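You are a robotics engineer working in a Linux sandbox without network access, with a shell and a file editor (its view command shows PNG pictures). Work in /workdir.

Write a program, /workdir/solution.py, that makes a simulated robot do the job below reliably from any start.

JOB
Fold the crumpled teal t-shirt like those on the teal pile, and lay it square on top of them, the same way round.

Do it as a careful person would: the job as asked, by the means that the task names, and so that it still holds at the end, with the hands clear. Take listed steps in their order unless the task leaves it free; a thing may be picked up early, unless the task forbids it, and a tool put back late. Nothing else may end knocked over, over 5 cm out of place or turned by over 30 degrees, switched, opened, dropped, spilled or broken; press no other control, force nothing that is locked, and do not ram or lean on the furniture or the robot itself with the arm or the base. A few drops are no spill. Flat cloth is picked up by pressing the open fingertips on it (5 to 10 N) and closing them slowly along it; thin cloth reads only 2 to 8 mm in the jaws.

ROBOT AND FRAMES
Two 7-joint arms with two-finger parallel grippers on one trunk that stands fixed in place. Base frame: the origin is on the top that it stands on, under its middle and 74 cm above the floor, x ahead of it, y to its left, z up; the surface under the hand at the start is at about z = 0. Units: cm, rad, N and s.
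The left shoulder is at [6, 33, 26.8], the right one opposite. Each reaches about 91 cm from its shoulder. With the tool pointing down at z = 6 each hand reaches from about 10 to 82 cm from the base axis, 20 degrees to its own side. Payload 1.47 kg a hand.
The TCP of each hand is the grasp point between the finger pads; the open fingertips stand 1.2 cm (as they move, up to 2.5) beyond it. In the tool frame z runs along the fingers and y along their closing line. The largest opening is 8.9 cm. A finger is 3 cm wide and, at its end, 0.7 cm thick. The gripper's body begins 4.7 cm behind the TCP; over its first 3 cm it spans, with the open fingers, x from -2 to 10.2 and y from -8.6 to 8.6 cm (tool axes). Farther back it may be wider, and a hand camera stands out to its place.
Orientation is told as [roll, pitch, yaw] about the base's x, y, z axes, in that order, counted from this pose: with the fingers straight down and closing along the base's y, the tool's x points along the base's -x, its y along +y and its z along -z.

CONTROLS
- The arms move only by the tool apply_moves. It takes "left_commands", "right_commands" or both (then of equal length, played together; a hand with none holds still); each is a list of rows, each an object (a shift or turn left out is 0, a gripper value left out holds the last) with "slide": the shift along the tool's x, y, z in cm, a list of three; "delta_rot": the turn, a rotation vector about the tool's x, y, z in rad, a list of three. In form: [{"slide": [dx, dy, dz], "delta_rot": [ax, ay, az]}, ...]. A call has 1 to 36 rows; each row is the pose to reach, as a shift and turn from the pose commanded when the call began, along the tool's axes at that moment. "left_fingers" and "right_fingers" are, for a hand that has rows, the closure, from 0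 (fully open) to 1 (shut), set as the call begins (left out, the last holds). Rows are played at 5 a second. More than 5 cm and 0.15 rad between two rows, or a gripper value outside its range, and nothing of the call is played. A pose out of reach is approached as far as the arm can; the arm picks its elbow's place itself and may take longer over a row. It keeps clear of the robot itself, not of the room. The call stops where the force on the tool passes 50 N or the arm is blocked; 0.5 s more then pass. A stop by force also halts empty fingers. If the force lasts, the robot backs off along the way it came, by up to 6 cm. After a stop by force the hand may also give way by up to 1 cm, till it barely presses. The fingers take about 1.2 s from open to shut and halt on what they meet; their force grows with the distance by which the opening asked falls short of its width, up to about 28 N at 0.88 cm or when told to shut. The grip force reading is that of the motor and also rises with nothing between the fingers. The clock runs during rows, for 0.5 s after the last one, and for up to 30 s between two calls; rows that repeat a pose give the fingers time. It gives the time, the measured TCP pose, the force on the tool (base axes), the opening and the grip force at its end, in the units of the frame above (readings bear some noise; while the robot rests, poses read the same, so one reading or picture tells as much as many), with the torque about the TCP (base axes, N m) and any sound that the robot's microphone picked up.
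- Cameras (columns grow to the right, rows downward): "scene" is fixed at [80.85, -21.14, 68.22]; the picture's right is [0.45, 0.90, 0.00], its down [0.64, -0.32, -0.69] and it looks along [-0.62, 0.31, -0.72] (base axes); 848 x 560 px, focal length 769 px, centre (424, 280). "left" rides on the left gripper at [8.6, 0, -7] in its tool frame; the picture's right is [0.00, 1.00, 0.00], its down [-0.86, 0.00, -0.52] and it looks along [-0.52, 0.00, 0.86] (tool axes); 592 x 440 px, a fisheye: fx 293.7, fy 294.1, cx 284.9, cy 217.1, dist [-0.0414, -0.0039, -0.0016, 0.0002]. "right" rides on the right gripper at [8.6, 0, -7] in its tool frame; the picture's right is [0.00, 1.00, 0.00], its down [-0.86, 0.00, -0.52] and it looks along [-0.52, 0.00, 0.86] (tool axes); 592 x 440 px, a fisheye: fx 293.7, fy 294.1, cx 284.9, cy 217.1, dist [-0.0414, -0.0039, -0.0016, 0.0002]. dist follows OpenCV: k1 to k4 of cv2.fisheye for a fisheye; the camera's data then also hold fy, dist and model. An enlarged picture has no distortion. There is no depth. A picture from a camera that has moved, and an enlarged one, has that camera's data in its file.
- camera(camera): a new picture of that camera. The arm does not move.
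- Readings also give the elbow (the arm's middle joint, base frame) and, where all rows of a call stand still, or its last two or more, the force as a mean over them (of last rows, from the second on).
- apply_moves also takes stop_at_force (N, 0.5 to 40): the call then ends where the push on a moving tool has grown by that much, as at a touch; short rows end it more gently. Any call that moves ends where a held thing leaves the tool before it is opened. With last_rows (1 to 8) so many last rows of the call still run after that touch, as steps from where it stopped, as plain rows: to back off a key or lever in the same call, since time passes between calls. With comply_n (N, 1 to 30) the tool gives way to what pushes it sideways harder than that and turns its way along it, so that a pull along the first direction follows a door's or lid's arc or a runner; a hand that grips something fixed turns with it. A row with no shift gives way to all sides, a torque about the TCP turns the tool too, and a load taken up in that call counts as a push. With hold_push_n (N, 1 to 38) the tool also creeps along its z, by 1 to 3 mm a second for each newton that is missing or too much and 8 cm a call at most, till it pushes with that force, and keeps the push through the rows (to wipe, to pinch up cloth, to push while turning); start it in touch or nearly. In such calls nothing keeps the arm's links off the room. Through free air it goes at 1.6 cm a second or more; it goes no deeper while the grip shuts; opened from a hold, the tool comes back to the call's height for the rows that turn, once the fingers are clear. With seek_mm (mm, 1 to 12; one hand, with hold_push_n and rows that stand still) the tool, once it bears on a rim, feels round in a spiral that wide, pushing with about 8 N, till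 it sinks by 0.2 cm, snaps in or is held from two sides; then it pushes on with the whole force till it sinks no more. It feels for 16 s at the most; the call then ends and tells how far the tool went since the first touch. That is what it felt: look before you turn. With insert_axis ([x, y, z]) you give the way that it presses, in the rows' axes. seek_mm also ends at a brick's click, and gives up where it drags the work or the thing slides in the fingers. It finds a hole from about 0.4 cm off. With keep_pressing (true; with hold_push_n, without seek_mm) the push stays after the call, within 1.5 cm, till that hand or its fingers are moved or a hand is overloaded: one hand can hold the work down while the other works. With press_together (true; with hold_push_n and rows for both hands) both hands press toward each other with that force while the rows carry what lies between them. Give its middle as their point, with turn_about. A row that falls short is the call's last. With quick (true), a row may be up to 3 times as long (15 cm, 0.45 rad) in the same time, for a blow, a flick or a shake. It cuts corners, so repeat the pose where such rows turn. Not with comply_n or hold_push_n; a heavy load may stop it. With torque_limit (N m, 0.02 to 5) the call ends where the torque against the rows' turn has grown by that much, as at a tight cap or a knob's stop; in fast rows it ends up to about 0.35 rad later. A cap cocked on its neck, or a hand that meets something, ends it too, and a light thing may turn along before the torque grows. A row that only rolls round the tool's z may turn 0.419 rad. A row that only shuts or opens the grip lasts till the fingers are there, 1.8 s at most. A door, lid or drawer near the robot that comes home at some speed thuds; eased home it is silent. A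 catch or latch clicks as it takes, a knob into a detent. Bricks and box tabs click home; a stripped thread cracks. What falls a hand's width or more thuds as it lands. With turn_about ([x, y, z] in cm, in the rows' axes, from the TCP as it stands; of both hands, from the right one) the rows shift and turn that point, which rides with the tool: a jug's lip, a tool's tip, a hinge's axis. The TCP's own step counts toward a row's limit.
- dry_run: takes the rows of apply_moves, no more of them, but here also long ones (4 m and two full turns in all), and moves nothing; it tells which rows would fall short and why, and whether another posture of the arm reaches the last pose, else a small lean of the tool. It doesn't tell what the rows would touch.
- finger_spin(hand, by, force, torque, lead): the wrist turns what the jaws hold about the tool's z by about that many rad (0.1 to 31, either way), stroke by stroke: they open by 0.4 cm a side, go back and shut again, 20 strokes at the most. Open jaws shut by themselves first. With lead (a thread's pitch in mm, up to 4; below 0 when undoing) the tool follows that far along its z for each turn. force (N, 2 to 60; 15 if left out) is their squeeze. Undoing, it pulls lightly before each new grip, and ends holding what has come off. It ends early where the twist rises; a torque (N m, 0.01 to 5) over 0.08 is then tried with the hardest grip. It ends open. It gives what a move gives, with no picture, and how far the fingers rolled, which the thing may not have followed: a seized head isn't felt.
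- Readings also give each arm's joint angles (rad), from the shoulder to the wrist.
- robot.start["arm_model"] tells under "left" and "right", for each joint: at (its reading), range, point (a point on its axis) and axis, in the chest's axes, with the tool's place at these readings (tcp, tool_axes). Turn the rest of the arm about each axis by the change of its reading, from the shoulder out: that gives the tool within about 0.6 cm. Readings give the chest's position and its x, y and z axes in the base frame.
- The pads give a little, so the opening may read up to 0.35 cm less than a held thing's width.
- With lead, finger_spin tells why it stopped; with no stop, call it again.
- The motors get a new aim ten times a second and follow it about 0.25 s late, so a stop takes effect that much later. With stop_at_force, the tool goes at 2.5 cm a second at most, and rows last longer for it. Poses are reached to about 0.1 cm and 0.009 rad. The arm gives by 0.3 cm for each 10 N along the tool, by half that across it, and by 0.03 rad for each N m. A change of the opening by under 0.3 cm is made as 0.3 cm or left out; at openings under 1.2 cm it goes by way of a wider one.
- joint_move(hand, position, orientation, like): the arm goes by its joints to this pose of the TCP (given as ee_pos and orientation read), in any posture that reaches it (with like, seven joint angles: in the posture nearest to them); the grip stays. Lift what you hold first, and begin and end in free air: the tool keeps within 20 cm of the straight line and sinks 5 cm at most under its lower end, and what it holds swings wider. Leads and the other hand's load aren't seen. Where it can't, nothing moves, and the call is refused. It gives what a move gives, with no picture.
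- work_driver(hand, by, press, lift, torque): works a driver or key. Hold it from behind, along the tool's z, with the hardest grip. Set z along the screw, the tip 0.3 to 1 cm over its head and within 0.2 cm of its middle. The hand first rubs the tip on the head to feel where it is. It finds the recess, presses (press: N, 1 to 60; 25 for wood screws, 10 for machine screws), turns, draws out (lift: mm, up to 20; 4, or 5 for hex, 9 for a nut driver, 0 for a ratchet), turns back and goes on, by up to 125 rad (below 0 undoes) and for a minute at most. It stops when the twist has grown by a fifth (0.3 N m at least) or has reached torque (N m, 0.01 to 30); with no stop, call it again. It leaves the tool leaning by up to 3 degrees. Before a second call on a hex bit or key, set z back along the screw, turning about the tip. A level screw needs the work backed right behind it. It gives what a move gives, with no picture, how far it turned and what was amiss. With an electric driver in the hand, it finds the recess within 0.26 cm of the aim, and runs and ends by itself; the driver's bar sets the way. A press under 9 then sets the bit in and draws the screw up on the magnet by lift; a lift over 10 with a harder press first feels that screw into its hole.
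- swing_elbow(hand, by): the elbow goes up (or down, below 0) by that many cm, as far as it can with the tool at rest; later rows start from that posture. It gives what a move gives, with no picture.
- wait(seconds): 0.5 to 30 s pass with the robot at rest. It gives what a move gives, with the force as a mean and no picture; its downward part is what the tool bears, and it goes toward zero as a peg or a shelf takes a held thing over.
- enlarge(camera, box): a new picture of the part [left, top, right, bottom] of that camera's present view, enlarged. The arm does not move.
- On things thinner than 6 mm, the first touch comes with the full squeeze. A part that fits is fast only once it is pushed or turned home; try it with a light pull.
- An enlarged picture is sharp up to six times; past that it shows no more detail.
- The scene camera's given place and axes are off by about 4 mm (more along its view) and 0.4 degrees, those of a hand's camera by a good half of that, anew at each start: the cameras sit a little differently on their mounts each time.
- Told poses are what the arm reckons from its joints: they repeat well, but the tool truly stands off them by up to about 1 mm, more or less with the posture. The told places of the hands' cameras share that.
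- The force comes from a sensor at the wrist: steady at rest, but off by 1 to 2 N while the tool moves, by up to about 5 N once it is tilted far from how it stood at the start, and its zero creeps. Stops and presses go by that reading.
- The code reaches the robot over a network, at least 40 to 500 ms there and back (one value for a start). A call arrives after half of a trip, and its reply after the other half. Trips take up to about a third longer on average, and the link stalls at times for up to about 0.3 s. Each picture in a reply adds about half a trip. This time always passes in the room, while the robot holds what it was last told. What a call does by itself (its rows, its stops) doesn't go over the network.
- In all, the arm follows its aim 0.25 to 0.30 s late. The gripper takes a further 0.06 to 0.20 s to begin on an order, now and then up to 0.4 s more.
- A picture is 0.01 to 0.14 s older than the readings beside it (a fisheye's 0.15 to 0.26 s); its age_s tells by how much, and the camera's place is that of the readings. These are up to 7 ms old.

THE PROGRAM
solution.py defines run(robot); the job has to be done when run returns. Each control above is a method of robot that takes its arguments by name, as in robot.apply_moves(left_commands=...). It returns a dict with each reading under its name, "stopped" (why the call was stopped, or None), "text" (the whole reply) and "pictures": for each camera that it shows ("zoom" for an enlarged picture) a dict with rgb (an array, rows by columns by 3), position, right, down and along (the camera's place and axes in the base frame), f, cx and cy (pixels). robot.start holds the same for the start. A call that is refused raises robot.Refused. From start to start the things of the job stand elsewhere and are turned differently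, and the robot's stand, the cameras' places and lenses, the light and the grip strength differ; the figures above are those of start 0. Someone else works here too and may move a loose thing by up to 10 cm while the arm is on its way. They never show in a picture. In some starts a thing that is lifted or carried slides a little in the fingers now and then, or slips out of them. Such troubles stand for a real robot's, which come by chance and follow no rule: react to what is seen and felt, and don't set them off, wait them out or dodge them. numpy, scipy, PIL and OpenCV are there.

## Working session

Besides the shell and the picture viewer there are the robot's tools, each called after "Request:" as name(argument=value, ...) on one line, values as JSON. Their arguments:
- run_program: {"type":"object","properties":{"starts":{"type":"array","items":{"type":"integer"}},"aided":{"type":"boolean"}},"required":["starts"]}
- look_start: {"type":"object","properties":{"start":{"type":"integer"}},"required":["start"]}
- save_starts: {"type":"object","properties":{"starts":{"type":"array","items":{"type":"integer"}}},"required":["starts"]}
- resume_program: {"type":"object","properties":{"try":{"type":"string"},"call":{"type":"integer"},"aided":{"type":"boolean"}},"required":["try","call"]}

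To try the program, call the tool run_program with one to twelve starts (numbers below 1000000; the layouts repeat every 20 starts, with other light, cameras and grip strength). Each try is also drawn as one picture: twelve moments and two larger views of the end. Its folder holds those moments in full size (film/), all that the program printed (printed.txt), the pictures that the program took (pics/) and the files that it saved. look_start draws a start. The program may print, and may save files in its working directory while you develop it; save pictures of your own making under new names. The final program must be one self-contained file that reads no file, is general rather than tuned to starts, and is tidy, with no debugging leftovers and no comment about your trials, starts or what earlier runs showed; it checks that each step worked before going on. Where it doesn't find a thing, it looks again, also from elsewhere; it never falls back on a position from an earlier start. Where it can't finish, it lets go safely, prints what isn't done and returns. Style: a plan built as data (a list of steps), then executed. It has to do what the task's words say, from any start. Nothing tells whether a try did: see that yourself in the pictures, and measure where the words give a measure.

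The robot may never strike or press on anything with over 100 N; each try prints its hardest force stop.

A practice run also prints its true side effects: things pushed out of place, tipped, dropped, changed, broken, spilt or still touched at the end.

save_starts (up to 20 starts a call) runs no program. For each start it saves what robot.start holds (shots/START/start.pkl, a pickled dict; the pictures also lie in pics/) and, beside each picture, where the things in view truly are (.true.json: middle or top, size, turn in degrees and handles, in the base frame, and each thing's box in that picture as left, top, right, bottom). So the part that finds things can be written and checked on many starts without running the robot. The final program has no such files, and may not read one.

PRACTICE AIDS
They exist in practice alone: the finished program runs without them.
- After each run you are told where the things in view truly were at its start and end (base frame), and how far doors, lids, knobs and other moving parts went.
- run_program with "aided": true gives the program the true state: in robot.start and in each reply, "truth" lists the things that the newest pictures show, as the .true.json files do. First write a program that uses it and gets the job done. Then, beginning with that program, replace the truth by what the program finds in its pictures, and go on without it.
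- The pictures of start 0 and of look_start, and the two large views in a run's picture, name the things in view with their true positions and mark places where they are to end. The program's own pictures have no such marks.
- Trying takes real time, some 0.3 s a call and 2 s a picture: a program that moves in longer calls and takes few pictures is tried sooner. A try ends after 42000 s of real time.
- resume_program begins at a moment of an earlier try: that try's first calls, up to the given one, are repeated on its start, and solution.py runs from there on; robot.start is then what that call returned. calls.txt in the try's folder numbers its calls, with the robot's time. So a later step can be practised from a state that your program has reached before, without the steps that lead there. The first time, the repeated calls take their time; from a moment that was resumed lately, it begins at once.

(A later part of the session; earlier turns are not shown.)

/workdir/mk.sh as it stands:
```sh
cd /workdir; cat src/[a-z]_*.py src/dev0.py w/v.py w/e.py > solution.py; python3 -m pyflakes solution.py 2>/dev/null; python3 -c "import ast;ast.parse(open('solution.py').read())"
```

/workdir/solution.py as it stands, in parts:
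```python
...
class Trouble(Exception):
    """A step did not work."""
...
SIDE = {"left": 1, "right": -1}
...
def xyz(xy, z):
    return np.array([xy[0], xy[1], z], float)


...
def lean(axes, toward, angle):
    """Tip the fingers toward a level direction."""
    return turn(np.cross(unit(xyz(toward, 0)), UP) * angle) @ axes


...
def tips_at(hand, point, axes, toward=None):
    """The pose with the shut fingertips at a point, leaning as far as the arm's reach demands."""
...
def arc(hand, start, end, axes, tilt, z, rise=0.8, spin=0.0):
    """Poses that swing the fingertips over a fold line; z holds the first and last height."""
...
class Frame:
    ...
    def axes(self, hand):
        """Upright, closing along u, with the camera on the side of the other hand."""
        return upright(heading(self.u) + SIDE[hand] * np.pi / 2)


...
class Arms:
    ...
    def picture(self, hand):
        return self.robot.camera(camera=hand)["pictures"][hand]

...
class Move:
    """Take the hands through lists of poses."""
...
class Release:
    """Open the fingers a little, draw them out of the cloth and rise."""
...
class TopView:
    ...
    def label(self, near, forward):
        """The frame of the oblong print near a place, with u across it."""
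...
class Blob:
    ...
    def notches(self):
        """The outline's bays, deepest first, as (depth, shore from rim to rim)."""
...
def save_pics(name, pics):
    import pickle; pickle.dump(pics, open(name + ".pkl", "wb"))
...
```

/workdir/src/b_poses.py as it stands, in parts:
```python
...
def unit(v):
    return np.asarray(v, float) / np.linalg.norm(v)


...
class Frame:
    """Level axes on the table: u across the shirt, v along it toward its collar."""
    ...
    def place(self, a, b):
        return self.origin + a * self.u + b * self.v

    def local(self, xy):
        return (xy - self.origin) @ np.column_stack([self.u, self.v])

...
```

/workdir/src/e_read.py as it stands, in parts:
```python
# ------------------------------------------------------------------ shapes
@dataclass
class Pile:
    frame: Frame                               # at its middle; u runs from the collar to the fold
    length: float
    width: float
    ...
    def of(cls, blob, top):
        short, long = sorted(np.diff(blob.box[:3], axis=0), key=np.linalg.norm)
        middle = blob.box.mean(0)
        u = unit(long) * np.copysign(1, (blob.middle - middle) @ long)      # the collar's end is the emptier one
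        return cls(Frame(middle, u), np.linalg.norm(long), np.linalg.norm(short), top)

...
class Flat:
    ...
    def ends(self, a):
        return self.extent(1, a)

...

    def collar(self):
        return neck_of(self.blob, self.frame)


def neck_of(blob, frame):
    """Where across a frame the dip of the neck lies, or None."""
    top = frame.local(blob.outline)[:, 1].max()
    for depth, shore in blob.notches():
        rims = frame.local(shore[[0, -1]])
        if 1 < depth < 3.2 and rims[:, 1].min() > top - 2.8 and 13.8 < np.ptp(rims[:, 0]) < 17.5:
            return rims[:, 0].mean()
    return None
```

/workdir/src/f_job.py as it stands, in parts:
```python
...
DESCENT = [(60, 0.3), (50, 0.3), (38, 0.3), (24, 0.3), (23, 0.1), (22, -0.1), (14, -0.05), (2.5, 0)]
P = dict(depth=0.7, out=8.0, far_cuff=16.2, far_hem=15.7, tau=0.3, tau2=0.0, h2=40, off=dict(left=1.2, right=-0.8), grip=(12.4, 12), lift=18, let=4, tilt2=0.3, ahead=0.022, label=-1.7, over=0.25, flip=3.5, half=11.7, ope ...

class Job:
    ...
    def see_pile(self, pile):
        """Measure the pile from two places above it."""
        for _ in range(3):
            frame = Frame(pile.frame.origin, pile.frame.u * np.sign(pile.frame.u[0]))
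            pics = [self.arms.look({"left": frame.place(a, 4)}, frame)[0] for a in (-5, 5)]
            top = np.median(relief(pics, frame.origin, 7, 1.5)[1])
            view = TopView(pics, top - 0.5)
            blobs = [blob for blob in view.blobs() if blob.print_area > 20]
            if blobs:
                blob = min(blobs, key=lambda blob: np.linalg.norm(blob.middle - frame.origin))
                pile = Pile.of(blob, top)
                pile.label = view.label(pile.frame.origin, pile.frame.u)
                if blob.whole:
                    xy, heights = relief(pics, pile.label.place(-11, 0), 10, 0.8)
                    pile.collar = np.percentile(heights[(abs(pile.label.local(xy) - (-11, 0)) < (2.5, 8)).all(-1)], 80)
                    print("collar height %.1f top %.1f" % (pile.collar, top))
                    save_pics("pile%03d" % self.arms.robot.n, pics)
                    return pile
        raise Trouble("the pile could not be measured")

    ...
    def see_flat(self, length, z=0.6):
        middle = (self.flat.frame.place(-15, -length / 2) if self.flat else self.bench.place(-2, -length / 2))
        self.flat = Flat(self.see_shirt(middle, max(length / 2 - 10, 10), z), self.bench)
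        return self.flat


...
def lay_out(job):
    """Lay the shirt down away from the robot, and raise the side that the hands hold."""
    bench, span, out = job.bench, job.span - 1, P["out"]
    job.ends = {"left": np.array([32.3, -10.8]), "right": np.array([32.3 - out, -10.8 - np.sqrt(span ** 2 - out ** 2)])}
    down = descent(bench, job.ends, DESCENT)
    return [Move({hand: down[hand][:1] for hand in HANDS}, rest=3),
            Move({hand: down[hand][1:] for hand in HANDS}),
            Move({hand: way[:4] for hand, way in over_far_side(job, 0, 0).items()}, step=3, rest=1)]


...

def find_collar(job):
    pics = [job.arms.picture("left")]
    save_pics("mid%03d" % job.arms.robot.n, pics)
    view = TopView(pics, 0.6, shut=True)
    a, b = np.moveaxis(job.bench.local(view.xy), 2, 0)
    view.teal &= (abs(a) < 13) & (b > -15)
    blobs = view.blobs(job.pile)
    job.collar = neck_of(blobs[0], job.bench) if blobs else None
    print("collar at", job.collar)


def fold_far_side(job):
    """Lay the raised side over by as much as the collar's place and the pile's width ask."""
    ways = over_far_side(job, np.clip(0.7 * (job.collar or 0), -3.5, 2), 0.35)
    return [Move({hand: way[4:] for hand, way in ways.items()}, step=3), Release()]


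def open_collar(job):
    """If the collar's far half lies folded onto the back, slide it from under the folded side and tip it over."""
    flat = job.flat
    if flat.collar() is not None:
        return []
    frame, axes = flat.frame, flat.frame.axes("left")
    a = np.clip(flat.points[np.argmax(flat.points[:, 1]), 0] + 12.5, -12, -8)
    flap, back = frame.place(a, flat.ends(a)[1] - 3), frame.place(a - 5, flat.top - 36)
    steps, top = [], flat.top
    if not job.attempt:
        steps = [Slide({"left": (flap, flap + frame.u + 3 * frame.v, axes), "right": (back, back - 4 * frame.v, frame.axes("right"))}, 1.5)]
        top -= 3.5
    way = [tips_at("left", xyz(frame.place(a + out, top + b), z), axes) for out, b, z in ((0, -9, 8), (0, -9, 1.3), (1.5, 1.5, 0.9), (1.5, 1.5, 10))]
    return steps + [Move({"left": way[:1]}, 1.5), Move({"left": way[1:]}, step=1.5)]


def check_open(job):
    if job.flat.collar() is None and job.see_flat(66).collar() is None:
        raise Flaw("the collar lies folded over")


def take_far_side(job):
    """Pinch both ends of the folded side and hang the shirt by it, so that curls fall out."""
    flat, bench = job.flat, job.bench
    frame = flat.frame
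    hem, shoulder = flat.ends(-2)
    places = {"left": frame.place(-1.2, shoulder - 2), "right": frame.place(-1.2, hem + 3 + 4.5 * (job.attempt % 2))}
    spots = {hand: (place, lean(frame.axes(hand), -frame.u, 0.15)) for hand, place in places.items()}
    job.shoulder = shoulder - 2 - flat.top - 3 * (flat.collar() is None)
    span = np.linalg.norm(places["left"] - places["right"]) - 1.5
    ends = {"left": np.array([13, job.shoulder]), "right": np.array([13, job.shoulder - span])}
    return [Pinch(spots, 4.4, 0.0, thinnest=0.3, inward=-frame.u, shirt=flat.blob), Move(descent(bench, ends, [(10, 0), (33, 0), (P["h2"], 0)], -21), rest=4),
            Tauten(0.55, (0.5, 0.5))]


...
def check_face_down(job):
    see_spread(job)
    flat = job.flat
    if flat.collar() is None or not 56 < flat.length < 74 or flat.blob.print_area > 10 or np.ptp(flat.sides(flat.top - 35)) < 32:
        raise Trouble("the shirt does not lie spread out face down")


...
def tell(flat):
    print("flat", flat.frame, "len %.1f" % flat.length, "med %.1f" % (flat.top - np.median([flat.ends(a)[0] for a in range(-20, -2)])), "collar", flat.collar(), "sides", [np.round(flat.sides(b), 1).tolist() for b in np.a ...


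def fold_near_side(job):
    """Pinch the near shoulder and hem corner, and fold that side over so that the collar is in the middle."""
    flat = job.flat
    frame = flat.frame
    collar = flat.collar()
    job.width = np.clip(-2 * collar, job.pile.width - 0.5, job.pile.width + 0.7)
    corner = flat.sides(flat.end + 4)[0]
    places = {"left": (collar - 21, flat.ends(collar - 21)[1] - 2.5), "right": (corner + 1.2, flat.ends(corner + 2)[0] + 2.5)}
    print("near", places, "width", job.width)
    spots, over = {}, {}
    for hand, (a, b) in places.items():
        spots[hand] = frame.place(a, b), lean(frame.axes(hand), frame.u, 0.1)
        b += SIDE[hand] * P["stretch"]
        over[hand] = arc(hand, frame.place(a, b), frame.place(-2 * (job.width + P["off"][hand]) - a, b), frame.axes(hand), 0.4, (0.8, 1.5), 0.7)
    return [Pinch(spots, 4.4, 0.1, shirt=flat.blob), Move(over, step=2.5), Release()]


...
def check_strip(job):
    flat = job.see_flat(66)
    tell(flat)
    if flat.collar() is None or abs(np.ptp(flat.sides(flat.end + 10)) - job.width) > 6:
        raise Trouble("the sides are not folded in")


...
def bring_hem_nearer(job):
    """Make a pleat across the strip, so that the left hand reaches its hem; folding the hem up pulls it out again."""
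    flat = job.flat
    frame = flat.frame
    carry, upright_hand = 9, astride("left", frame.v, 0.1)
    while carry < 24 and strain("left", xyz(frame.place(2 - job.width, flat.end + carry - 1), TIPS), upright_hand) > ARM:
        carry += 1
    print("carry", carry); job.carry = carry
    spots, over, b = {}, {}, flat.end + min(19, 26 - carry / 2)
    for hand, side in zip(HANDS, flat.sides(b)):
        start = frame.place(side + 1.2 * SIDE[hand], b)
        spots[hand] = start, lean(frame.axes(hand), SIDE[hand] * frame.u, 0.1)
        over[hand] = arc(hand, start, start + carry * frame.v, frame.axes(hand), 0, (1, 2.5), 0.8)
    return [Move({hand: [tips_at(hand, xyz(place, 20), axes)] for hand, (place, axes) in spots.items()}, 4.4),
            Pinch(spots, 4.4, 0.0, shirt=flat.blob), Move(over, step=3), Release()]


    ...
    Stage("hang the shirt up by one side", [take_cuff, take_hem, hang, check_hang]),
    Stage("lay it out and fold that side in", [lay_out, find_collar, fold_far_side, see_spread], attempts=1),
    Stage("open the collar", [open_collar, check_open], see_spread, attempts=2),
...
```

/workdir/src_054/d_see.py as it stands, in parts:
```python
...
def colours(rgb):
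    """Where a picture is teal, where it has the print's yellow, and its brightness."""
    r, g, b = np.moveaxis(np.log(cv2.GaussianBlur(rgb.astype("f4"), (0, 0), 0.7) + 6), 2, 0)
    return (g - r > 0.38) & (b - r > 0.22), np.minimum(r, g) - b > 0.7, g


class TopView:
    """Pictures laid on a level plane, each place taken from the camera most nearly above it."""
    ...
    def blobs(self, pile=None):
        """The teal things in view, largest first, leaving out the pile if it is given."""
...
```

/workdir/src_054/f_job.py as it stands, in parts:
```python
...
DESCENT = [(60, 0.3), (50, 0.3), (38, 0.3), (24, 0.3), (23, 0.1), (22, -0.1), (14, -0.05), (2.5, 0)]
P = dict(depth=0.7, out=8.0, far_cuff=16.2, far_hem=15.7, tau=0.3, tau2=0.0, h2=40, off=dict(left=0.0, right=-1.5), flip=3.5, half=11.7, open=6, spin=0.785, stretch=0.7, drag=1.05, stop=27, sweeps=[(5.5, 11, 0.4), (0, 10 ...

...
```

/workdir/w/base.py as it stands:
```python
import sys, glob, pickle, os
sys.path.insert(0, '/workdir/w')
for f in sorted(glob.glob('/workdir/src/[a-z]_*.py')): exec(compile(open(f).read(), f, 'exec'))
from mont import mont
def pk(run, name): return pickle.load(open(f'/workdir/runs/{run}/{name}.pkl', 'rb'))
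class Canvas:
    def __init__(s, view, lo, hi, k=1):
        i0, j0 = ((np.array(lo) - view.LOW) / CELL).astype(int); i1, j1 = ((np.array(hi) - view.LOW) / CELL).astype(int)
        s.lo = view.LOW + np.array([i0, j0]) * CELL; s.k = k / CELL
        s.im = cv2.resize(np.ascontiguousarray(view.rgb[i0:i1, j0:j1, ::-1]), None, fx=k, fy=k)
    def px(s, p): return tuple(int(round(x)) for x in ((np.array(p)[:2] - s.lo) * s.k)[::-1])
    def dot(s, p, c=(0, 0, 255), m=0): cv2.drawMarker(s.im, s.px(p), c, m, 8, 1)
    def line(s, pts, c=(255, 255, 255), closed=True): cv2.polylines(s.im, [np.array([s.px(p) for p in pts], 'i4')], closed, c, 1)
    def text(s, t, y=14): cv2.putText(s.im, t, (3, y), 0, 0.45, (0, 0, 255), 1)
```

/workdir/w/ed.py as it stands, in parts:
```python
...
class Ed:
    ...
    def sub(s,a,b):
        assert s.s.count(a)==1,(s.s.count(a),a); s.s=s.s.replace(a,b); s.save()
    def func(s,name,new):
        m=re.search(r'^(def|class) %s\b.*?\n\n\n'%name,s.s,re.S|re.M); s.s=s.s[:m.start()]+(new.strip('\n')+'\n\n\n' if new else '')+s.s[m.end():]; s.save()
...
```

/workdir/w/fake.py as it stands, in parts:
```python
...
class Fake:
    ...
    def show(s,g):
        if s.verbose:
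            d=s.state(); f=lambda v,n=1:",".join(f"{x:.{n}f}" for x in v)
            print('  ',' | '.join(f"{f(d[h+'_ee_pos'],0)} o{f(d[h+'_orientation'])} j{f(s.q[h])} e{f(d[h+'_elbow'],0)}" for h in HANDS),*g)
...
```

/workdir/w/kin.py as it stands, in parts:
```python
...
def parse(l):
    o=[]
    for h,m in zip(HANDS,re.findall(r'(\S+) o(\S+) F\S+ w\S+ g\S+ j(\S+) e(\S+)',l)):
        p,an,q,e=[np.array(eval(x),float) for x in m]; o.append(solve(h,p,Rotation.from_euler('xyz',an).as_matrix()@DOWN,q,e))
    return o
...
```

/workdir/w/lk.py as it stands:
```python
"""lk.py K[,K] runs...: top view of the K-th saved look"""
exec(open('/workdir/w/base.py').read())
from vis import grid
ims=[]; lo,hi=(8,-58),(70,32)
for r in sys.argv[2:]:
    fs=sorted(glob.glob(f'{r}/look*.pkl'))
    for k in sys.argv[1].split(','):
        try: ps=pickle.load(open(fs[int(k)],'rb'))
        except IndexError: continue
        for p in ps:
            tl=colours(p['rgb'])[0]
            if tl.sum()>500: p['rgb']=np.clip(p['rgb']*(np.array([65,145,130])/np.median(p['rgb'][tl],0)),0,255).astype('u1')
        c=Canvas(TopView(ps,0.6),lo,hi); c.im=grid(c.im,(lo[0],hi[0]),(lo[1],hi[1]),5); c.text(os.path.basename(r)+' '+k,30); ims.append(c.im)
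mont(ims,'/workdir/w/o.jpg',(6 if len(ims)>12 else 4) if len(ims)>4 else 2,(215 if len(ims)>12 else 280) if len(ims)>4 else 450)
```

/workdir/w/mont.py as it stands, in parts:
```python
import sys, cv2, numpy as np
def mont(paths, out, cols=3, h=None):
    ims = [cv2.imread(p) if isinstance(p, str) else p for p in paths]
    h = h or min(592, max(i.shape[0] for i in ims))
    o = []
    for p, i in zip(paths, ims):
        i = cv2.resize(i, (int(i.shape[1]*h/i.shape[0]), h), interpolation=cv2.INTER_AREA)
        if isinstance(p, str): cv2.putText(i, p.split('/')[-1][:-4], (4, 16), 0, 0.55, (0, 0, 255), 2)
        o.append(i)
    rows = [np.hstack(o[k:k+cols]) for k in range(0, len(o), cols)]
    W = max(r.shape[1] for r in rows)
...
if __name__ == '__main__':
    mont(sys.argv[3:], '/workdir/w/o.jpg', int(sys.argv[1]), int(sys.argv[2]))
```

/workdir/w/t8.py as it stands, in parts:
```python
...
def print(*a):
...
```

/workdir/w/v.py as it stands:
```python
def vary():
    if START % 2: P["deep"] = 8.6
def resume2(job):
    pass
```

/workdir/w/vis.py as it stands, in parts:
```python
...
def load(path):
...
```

```bash
cd /workdir && for r in runs/05[1-49]_*; do echo -n "$r: "; grep -h "^collar at" $r/log.txt | head -1 | cut -c1-16 | tr '\n' ' '; grep -h "^flat" $r/log.txt | sed 's/.*origin=array(\[\([^,]*\),.*collar \([^ ]\{4,5\}\).*/\1:\2/' | tr '\n' ' '; grep -h "^span" $r/log.txt | cut -c1-9 | tr '\n' ' '; echo; done; python3 w/lk.py 1,2,3,4 runs/059_start221 runs/059_start228 runs/059_start233 runs/059_start235
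```

```text
runs/051_start172: 58.57:None 57.03:None 
runs/052_start180: collar at -2.988 55.42:-14.0 57.34:-13.3 56.31:-13.2 56.35:-13.2 56.58:-13.6 span 52.9 
runs/052_start181: collar at -1.099 56.52:-14.3 56.68:-12.8 56.98:-13.0 56.9:-12.9 56.96:-12.7 span 54.5 
runs/052_start182: collar at -0.799 57.5:-13.5 57.08:-12.0 56.87:-12.7 56.82:-12.8 57.12:-13.0 span 54.5 
runs/052_start183: collar at -0.899 56.85:-14.4 57.72:-13.6 57.83:-13.9 57.78:-13.8 57.79:-13.9 span 56.7 
runs/052_start184: collar at -0.799 58.66:-15.4 59.24:-15.1 58.23:-15.1 58.1:-15.1 58.54:-15.4 span 54.8 
runs/052_start186: collar at -0.899 56.98:-13.4 58.68:-13.0 57.9:-13.3 58.06:-13.4 57.76:-13.4 span 56.7 
runs/052_start187: collar at -1.399 56.16:-12.7 58.16:-11.7 58.51:-12.4 58.56:-12.4 57.96:-11.8 span 52.9 
runs/052_start188: collar at -1.0 56.69:-14.1 58.14:-14.1 57.34:-14.5 57.23:-14.4 56.95:-14.3 span 54.6 
runs/052_start191: collar at -0.599 58.41:-15.6 58.46:-15.3 57.72:-15.3 57.67:-15.3 57.61:-15.5 span 54.9 
runs/052_start192: collar at 0.6000 58.23:-14.4 58.65:-14.7 57.41:-14.7 57.39:-14.8 57.6:-15.0 span 56.6 
runs/052_start198: collar at None 58.2:-15.5 57.8:-14.5 57.33:-15.4 57.2:-15.1 57.49:-15.4 span 54.7 
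runs/052_start199: collar at None 58.5:-15.6 57.55:-14.8 56.22:-14.8 56.31:-15.1 56.31:-14.9 56.32:-15.0 span 54.9 
runs/053_start199: 56.29:-14.9 
runs/054_start200: collar at -1.499 57.62:-15.6 57.84:-14.4 57.37:-15.1 57.36:-15.1 57.34:-15.0 span 54.8 
runs/054_start201: collar at -1.199 57.15:-13.5 57.45:-13.1 57.58:-13.5 57.48:-13.4 57.44:-13.2 span 52.9 
runs/054_start202: collar at -0.499 57.62:-14.9 57.99:-15.0 57.15:-15.1 57.21:-15.2 57.14:-15.1 span 56.7 
runs/054_start203: collar at -1.599 56.54:-13.5 58.03:-12.8 57.03:-12.7 57.03:-13.0 56.78:-12.5 span 54.9 
runs/054_start204: 
runs/054_start206: collar at None 57.7:None 58.83:-12.0 59.02:-12.4 59.24:-12.6 59.31:-12.4 span 54.5 
runs/054_start207: collar at 0.7000 58.49:-15.0 57.8:-14.7 57.94:-14.6 57.98:-14.6 span 54.9 
runs/054_start208: collar at -1.099 57.28:-13.5 57.99:-12.9 56.87:-13.0 56.83:-13.2 57.21:-13.8 span 54.7 
runs/054_start209: collar at None 57.84:None 58.31:-12.9 58.19:-13.6 58.14:-13.5 58.02:-13.5 span 54.7 
runs/054_start211: collar at -1.600 57.05:-13.8 58.03:-12.9 57.48:-13.4 57.51:-13.4 57.43:-13.3 span 54.8 
runs/054_start212: collar at 0.2000 58.55:-14.9 58.73:-13.6 58.7:-14.3 58.84:-14.5 58.78:-14.5 span 54.9 
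runs/054_start219: collar at None 58.05:-14.8 57.8:-13.9 56.63:-14.9 56.74:-15.0 56.85:-15.1 span 54.8 
runs/059_start220: collar at None 57.94:-16.0 57.77:-15.8 56.56:-15.9 56.56:-16.0 57.04:-16.4 span 55.0 
runs/059_start221: collar at None 57.99:None 58.51:-13.3 58.04:-13.5 57.98:-13.5 57.73:-13.0 span 54.6 
runs/059_start222: collar at None 58.76:-16.1 58.33:-16.0 58.63:-16.3 58.67:-16.2 58.79:-16.4 span 54.8 
runs/059_start224: collar at -4.499 54.47:-15.4 58.29:-15.8 57.72:-16.1 57.82:-16.2 56.84:-15.2 span 54.6 
runs/059_start227: collar at 0.4999 58.31:-14.9 57.72:-14.8 57.25:-14.8 57.28:-14.6 56.97:-14.5 span 52.7 
runs/059_start228: collar at None 56.58:None 58.49:None 58.55:None 57.94:None 58.03:None 58.06:None span 54.8 
runs/059_start230: collar at -0.999 57.53:-13.7 57.2:-12.3 55.7:-13.3 55.74:-13.2 56.36:-14.1 span 53.0 
runs/059_start231: collar at None 58.3:-15.4 56.94:-14.1 56.19:-14.5 56.12:-14.6 56.13:-14.3 span 54.8 
runs/059_start232: collar at 0.1000 57.3:-13.8 58.47:-14.5 58.41:-14.6 58.39:-14.5 58.41:-14.3 span 56.8 
runs/059_start233: collar at None 58.06:None 58.25:-13.4 58.34:-13.5 58.4:-13.5 59.04:-13.7 span 54.7 
runs/059_start235: collar at None 55.41:None 56.79:-11.3 56.31:-11.8 56.29:-11.5 span 56.5 
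runs/059_start239: collar at -0.299 57.29:-13.0 57.44:-11.8 55.77:-12.0 55.74:-12.1 56.11:-12.6 span 54.8 
```

View /workdir/w/o.jpg

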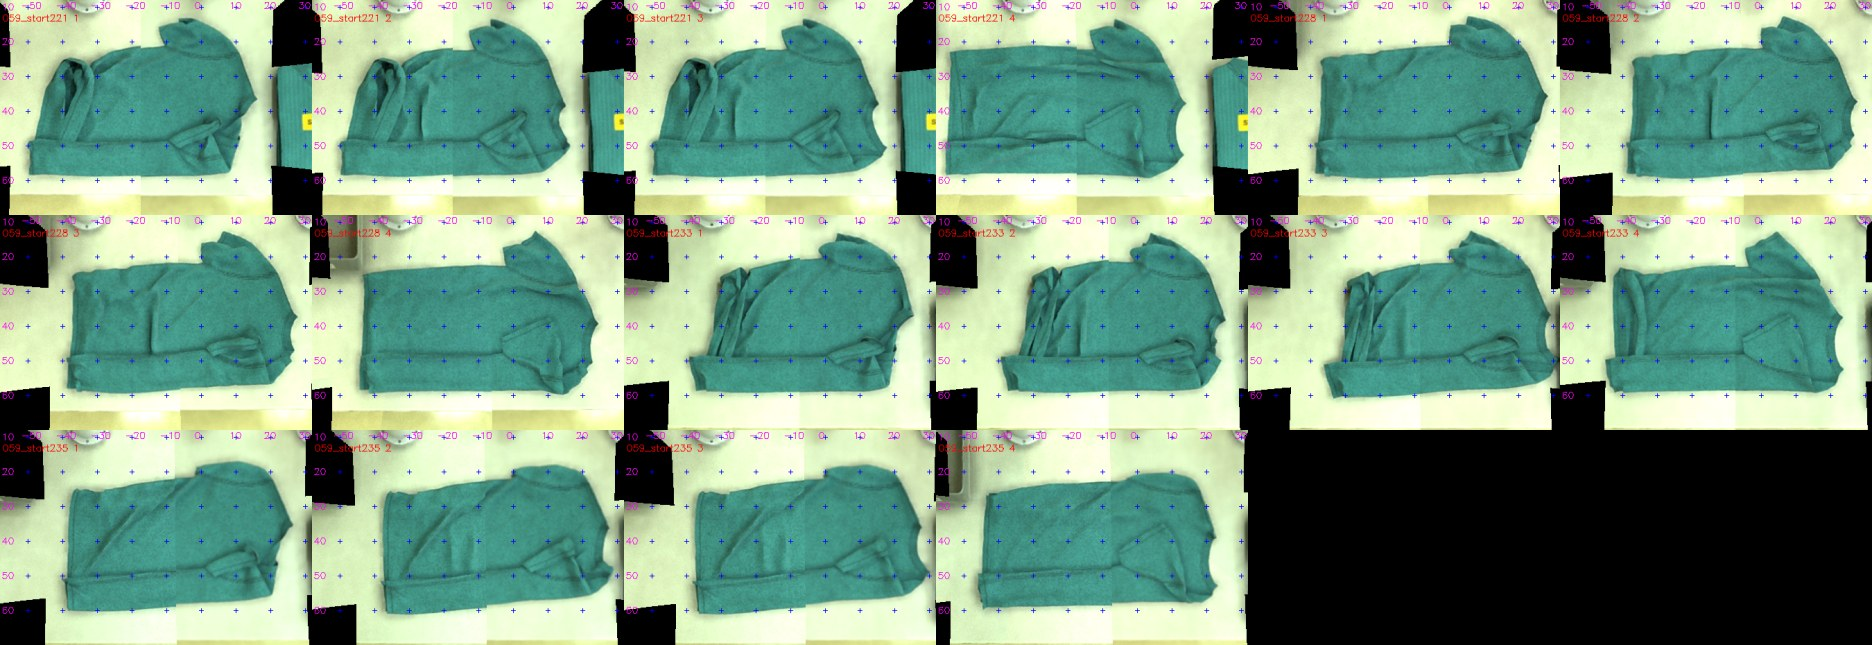

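```bash
cd /workdir && cat > w/md.py <<'E'
"""md.py runs: top view of the mid picture"""
exec(open('/workdir/w/base.py').read())
from vis import grid
import re
ims=[]
for r in sys.argv[1:]:
    fs=sorted(glob.glob(f'{r}/mid*.pkl'))
    if not fs: continue
    log=open(r+'/log.txt').read()
    m=re.search(r'bench Frame\(origin=array\((\[.*?\])\), u=array\((\[.*?\])\)',log); B=Frame(np.array(eval(m[1])),unit(eval(m[2])))
    ps=pickle.load(open(fs[0],'rb'))
    for p in ps:
        tl=colours(p['rgb'])[0]
        p['rgb']=np.clip(p['rgb']*(np.array([65,145,130])/np.median(p['rgb'][tl],0)),0,255).astype('u1')
    lo,hi=B.origin+(-24,-28),B.origin+(24,10)
    c=Canvas(TopView(ps,0.6,True),lo,hi); c.line([B.place(0,-28),B.place(0,10)],closed=False)
    col=re.findall(r'\nflat.*collar (\S{4,5})',log)
    c.text(r[-3:]+' '+' '.join(col[:2])); ims.append(c.im)
mont(ims,'/workdir/w/o.jpg',9,240)
E
python3 w/md.py runs/05[249]_*
```

```text
(no output)
```

View /workdir/w/o.jpg

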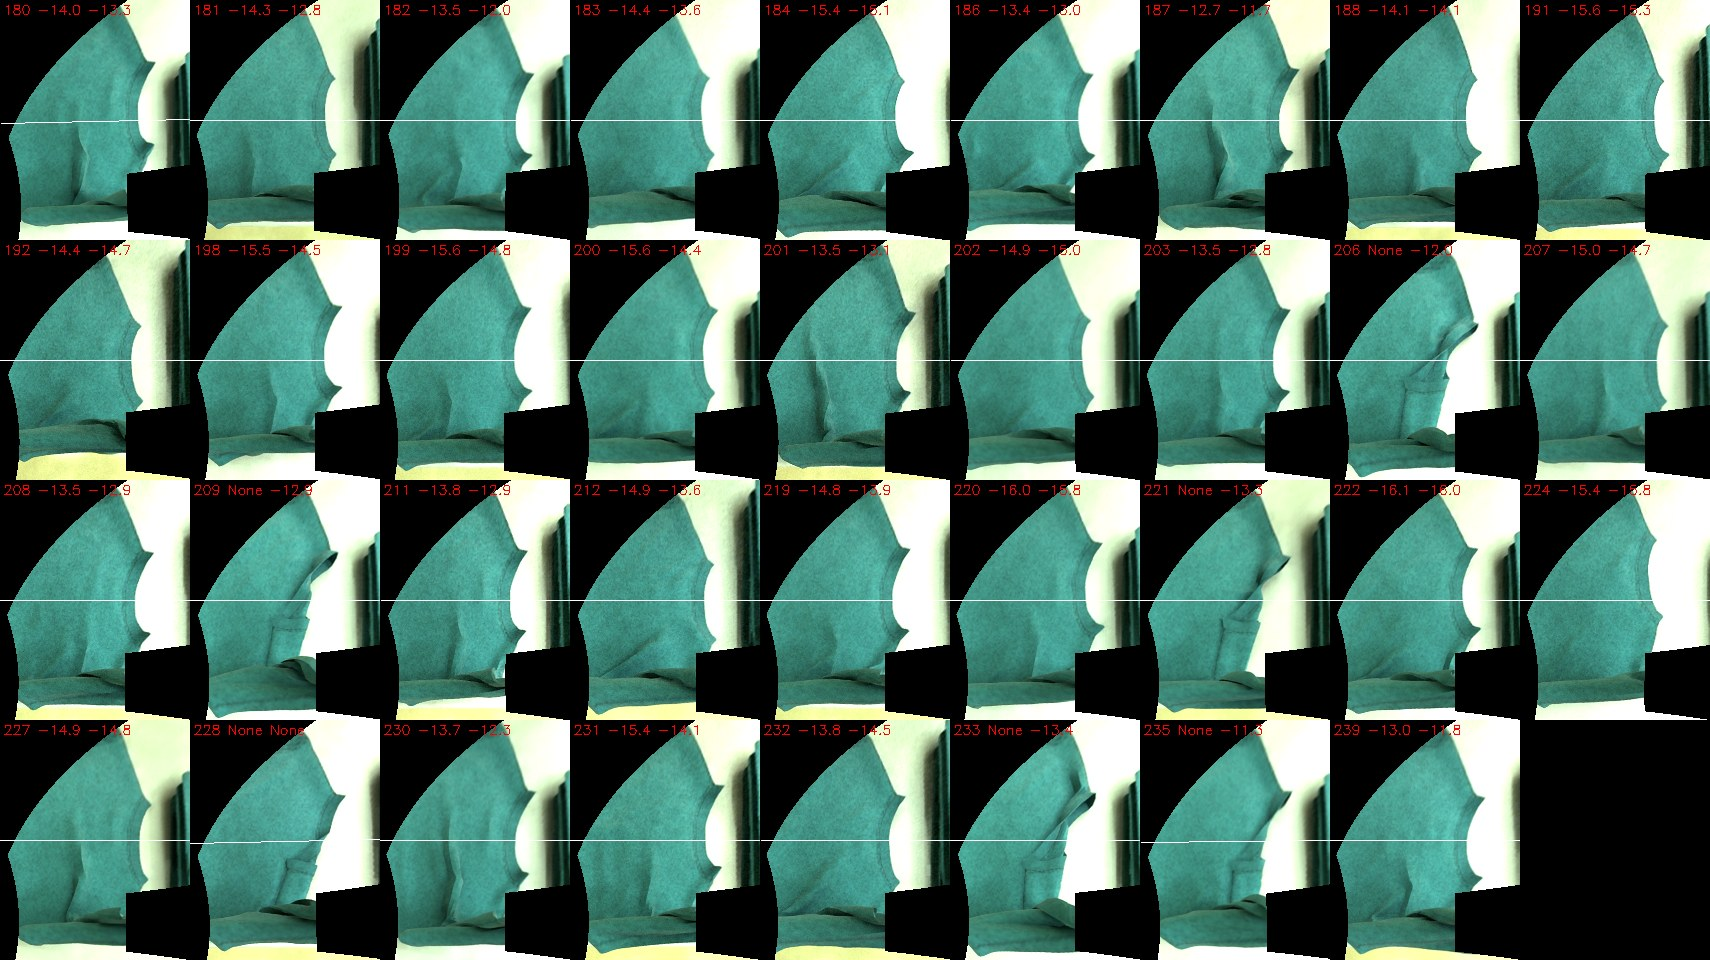

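```bash
cd /workdir && cat > w/x.py <<'E'
exec(open('/workdir/w/base.py').read())
import re
A=[]
for r in sorted(glob.glob('/workdir/runs/05[249]_*')):
    fs=sorted(glob.glob(f'{r}/mid*.pkl'))
    if not fs: continue
    log=open(r+'/log.txt').read()
    m=re.search(r'bench Frame\(origin=array\((\[.*?\])\), u=array\((\[.*?\])\)',log); B=Frame(np.array(eval(m[1])),unit(eval(m[2])))
    m=re.search(r'\npile Pile\(frame=Frame\(origin=array\((\[.*?\])\), u=array\((\[.*?\])\)',log); pile=Pile(Frame(np.array(eval(m[1])),unit(eval(m[2]))),35.3,28.2,3.5)
    view=TopView(pickle.load(open(fs[0],'rb')),0.6,True)
    a,b=np.moveaxis(B.local(view.xy),2,0); view.teal&=(a>-16)&(a<13)&(b>-15)
    bl=view.blobs(pile)[0]; p=B.local(bl.outline)
    n=p[p[:,0]<-2]; n=n[np.argmax(n[:,1])]; f=p[abs(p[:,0]-n[0]-15.5)<2]; f=f[np.argmax(f[:,1])]
    c0=eval(re.search(r'collar at (\S+)',log)[1]); c=16.2+np.clip(0.7*(c0 or 0),-3.5,2)
    col=[eval(x) for x in re.findall(r'\nflat.*collar (\S+)',log)]; span=float(re.search(r'span (\S+)',log)[1])
    if col[1] is None: continue
    A.append([c,n[0],n[1],float(n[1]-f[1]>3),span-54.8,1,-col[2]]); print(r[-3:],np.round(A[-1],1),(f-n).round(1))
A=np.array(A)
for cols in ([0,1,3,5],[0,1,2,3,5],[0,1,3,4,5],[0,1,2,3,4,5]):
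    x=np.linalg.lstsq(A[:,cols],A[:,-1],rcond=None)[0]; print(cols,x.round(2),(A[:,cols]@x-A[:,-1]).std().round(2))
E
python3 w/x.py
```

```text
180 [ 14.1 -11.2   2.4   0.   -1.9   1.   13.2] [16.2 -0.3]
181 [15.4 -8.1  0.1  0.  -0.2  1.  13.1] [15.   0.4]
182 [15.6 -8.7  1.7  0.  -0.3  1.  12.8] [15.8 -0.2]
183 [15.6 -8.1 -0.9  0.   2.   1.  13.9] [14.8  1.2]
184 [15.6 -7.5  0.4  0.   0.   1.  15.1] [14.   1.8]
186 [15.6 -8.7 -0.3  0.   1.9  1.  13.4] [15.8  0.6]
187 [15.2 -9.5  2.9  0.  -1.9  1.  12.5] [16.2 -1. ]
188 [15.5 -8.3  0.8  0.  -0.1  1.  14.5] [14.8  0.8]
191 [15.8 -7.5 -0.1  0.   0.1  1.  15.3] [14.4  1.4]
192 [16.6 -6.4 -0.7  0.   1.8  1.  14.7] [14.6  0.6]
198 [ 16.2 -10.3   1.6   0.   -0.1   1.   15.4] [15.8  0.2]
199 [16.2 -9.9  1.4  0.   0.2  1.  14.8] [16.   0.4]
200 [15.2 -9.7  0.7  0.   0.   1.  15.2] [16.4 -0.4]
201 [15.4 -8.9  2.3  0.  -1.8  1.  13.6] [15.4 -0.8]
202 [15.8 -7.7 -0.7  0.   2.   1.  15.1] [15.2  0.8]
203 [15.1 -9.5  1.1  0.   0.1  1.  12.7] [16.  0.]
206 [16.2 -6.7  0.9  1.  -0.3  1.  12.4] [13.6 -6.4]
207 [16.7 -6.9  0.9  0.   0.2  1.  14.6] [15.2 -0.2]
208 [15.4 -9.1  2.   0.  -0.   1.  13.1] [16.  -0.6]
209 [16.2 -8.9  0.9  1.  -0.   1.  13.7] [14.  -5.8]
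211 [15.1 -9.5  0.7  0.   0.1  1.  13.5] [15.8 -0.2]
212 [16.3 -6.9 -0.1  0.   0.1  1.  14.4] [14.6  0.8]
219 [16.2 -9.9  1.4  0.   0.1  1.  14.9] [16.  -0.2]
220 [ 16.2 -11.1   1.7   0.    0.2   1.   16. ] [16.4  0.6]
221 [16.2 -8.3  1.3  1.  -0.1  1.  13.5] [14. -6.]
222 [16.2 -9.7  0.7  0.   0.   1.  16.3] [15.4  0.8]
224 [ 13.1 -11.9  -1.4   0.   -0.1   1.   16.1] [15.2  1.4]
227 [16.5 -6.9  1.3  0.  -2.   1.  14.9] [14.8 -0.4]
230 [15.5 -9.1  2.1  0.  -1.8  1.  13.3] [16.2 -1.2]
231 [ 16.2 -10.3   1.9   0.    0.    1.   14.6] [15.8 -0.2]
232 [16.3 -8.4  0.3  0.   2.   1.  14.6] [17. -1.]
233 [16.2 -8.7  0.5  1.  -0.1  1.  13.5] [13.8 -6.2]
235 [16.2 -9.1  1.5  1.   1.8  1.  11.8] [13.5 -5.3]
239 [16.  -8.1  2.2  0.   0.   1.  12.1] [15.6 -0.4]
[0, 1, 3, 5] [ 0.53 -0.27 -1.41  3.56] 1.02
[0, 1, 2, 3, 5] [ 0.94 -0.57 -0.75 -1.37 -4.85] 0.76
[0, 1, 3, 4, 5] [ 0.48 -0.28 -1.41  0.16  4.26] 1.01
[0, 1, 2, 3, 4, 5] [  1.48  -0.75  -1.32  -1.33  -0.69 -14.31] 0.58
```

```bash
cd /workdir && for r in runs/05[249]_*; do echo -n "${r:5}: "; grep -h "TRUTH" $r/log.txt | sed 's/.*pile (\(.*\)) box.*/\1/' | grep -v TRUTH | uniq | tr -d ' ' | tr '\n' ' ' | cut -c1-150; echo; done | grep -v "^$" | awk 'NF>2'
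```

```text
052_start181: [42.0,34.9,2.9],91.0 [41.7,34.9,2.9],89.0 
052_start183: [47.0,45.0,2.9],91.0 [47.0,44.9,2.9],91.0 
054_start200: [47.0,45.0,2.9],91.0 [47.0,44.9,2.9],91.0 
054_start201: [42.0,34.9,2.9],91.0 [42.0,35.0,2.9],91.0 [42.0,34.9,2.9],91.0 
054_start202: [47.0,45.0,2.9],91.0 [47.0,44.9,2.9],91.0 [47.0,45.0,2.9],91.0 
054_start206: [47.0,45.0,2.9],91.0 [46.8,44.9,2.9],91.0 
054_start208: [42.0,49.9,2.9],91.0 [42.0,50.0,2.9],91.0 
054_start211: [42.0,44.9,2.9],91.0 [42.0,45.0,2.9],91.0 
054_start212: [37.0,44.9,2.9],91.0 [37.0,45.0,2.9],91.0 
059_start220: [47.0,45.0,2.9],91.0 [47.0,44.9,2.9],91.0 
059_start222: [47.0,45.0,2.9],91.0 [47.0,44.9,2.9],91.0 [47.1,45.0,2.9],91.0 
059_start227: [47.0,35.0,2.9],91.0 [47.2,34.9,2.9],91.0 
059_start230: [47.0,45.0,2.9],91.0 [46.9,44.9,2.9],91.0 
059_start233: [47.0,45.0,2.9],91.0 [44.4,45.0,2.9],91.0 [44.6,45.0,2.9],91.0 
059_start235: [47.0,45.0,2.9],91.0 [47.0,45.6,2.9],91.0 
```

```bash
cd /workdir/w && cat > x.py <<'E'
from ed import Ed
e=Ed('e_read.py')
e.sub('''    def collar(self):
        return neck_of(self.blob, self.frame)


def neck_of(blob, frame):
    """Where across a frame the dip of the neck lies, or None."""
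    top = frame.local(blob.outline)[:, 1].max()
    for depth, shore in blob.notches():
        rims = frame.local(shore[[0, -1]])
        if 1 < depth < 3.2 and rims[:, 1].min() > top - 2.8 and 13.8 < np.ptp(rims[:, 0]) < 17.5:
            return rims[:, 0].mean()
    return None
''','''    def neck(self):
        """Where across the shirt the dip of the neck lies, or None."""
        for depth, shore in self.blob.notches():
            rims = self.frame.local(shore[[0, -1]])
            if 1 < depth < 3.2 and rims[:, 1].min() > self.top - 2.8 and abs(np.ptp(rims[:, 0]) - COLLAR) < 1.9:
                return rims[:, 0].mean()
        return None

    def collar(self):
        """The collar's middle, from its near tip if the far one does not show."""
        return self.neck() or topmost(self.points, -30, -16)[0] + COLLAR / 2


def topmost(points, low, high):
    """Of the points in a band along the shirt, the one furthest toward the collar's end."""
    band = points[(low < points[:, 0]) & (points[:, 0] < high)]
    if not len(band):
        raise Trouble("the shirt is out of shape")
    return band[np.argmax(band[:, 1])]
''')
e.sub('''# ------------------------------------------------------------------ shapes
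''','''# ------------------------------------------------------------------ shapes
COLLAR = 15.6                                  # from tip to tip


''')
f=Ed('f_job.py')
f.sub('drop=28','drop=27'); f.sub('deep=7.7','deep=10.2'); f.sub('over=0.25','over=0.42'); f.sub('label=-1.7','label=-1.6')
f.sub('over_far_side(job, 0, 0)','over_far_side(job, P["far_cuff"], 0)')
f.func('over_far_side','''
def over_far_side(job, crease, tilt):
    """The hands' arcs over the far side's crease, which lies so far across the bench at the shoulder."""
    bench, creases = job.bench, {"left": crease, "right": P["far_hem"]}
    return {hand: arc(hand, bench.place(a, b), bench.place(2 * creases[hand] - a, b), bench.axes(hand), tilt, (2, 2))
            for hand, (a, b) in job.ends.items()}
''')
f.func('find_collar','')
f.func('fold_far_side','''
def fold_far_side(job):
    """Lay the raised side over by as much as the place of the collar's near tip asks."""
    pics = [job.arms.picture("left")]
    save_pics("mid%03d" % job.arms.robot.n, pics)
    view, crease = TopView(pics, 0.6, shut=True), P["far_cuff"]
    a, b = np.moveaxis(job.bench.local(view.xy), 2, 0)
    view.teal &= (abs(a + 1.5) < 14.5) & (b > -15)
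    for blob in view.blobs(job.pile)[:1]:
        near, far = (topmost(job.bench.local(blob.outline), *band) for band in ((-16, -2), (3, 10)))
        crease = np.clip(20.4 + near @ (0.6, 0.8) + 1.4 * (near[1] - far[1] > 3), 12.5, 18.5)
        print("collar at", near, far, crease)
    return [Move({hand: way[4:] for hand, way in over_far_side(job, crease, 0.35).items()}, step=3), Release()]
''')
f.sub('''    if flat.collar() is not None:
        return []''','''    if flat.neck():
        return []''')
f.sub('a = np.clip(flat.points[np.argmax(flat.points[:, 1]), 0] + 12.5, -12, -8)','a = np.clip(flat.collar() + 4.7, -12, -8)')
f.sub('if job.flat.collar() is None and job.see_flat(66).collar() is None:','if not job.flat.neck() and not job.see_flat(66).neck():')
f.sub('3 * (flat.collar() is None)','3 * (flat.neck() is None)')
f.sub('if flat.collar() is None or not 56','if not 56')
f.sub('if flat.collar() is None or abs(np.ptp','if abs(np.ptp')
f.sub('"collar", flat.collar(),','"collar", flat.neck(), flat.collar(),')
f.sub('job.pile.width - 0.5,','job.pile.width - 1,')
f.sub('''        spots[hand] = start, lean(frame.axes(hand), SIDE[hand] * frame.u, 0.1)
        over[hand] = arc(hand, start, start + carry * frame.v, frame.axes(hand), 0, (1, 2.5), 0.8)
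    return [Move({hand: [tips_at(hand, xyz(place, 20), axes)] for hand, (place, axes) in spots.items()}, 4.4),
''','''        spots[hand] = start, lean(frame.axes(hand), SIDE[hand] * frame.u, 0.1)
        above[hand] = [tips_at(hand, xyz(start + SIDE[hand] * (4 * frame.v - 2 * frame.u), 18), frame.axes(hand))]
        over[hand] = arc(hand, start, start + carry * frame.v, frame.axes(hand), 0, (1, 2.5), 0.8)
    return [Move(above, 4.4),
''')
f.sub('spots, over, b = {}, {}, flat.end','spots, above, over, b = {}, {}, {}, flat.end')
f.sub('''                pile = Pile.of(blob, top)
                pile.label = view.label(pile.frame.origin, pile.frame.u)''','''                pile = Pile.of(blob, top)
                pile.label = view.label(pile.frame.origin, (self.pile or pile).frame.u)''')
E
python3 x.py && cd .. && printf 'def vary():\n    pass\ndef resume2(job):\n    pass\n' > w/v.py && sh mk.sh && python3 -m pyflakes solution.py; python3 -c "import ast;ast.parse(open('solution.py').read())"; grep -n "job.collar\|find_collar" solution.py
```

```text
1141:    Stage("lay it out and fold that side in", [lay_out, find_collar, fold_far_side, see_spread], attempts=1),
python3.13: No module named pyflakes
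```

```bash
cd /workdir && sed -i 's/lay_out, find_collar, fold_far_side/lay_out, fold_far_side/' src/f_job.py && sh mk.sh
```

```text
(no output)
```

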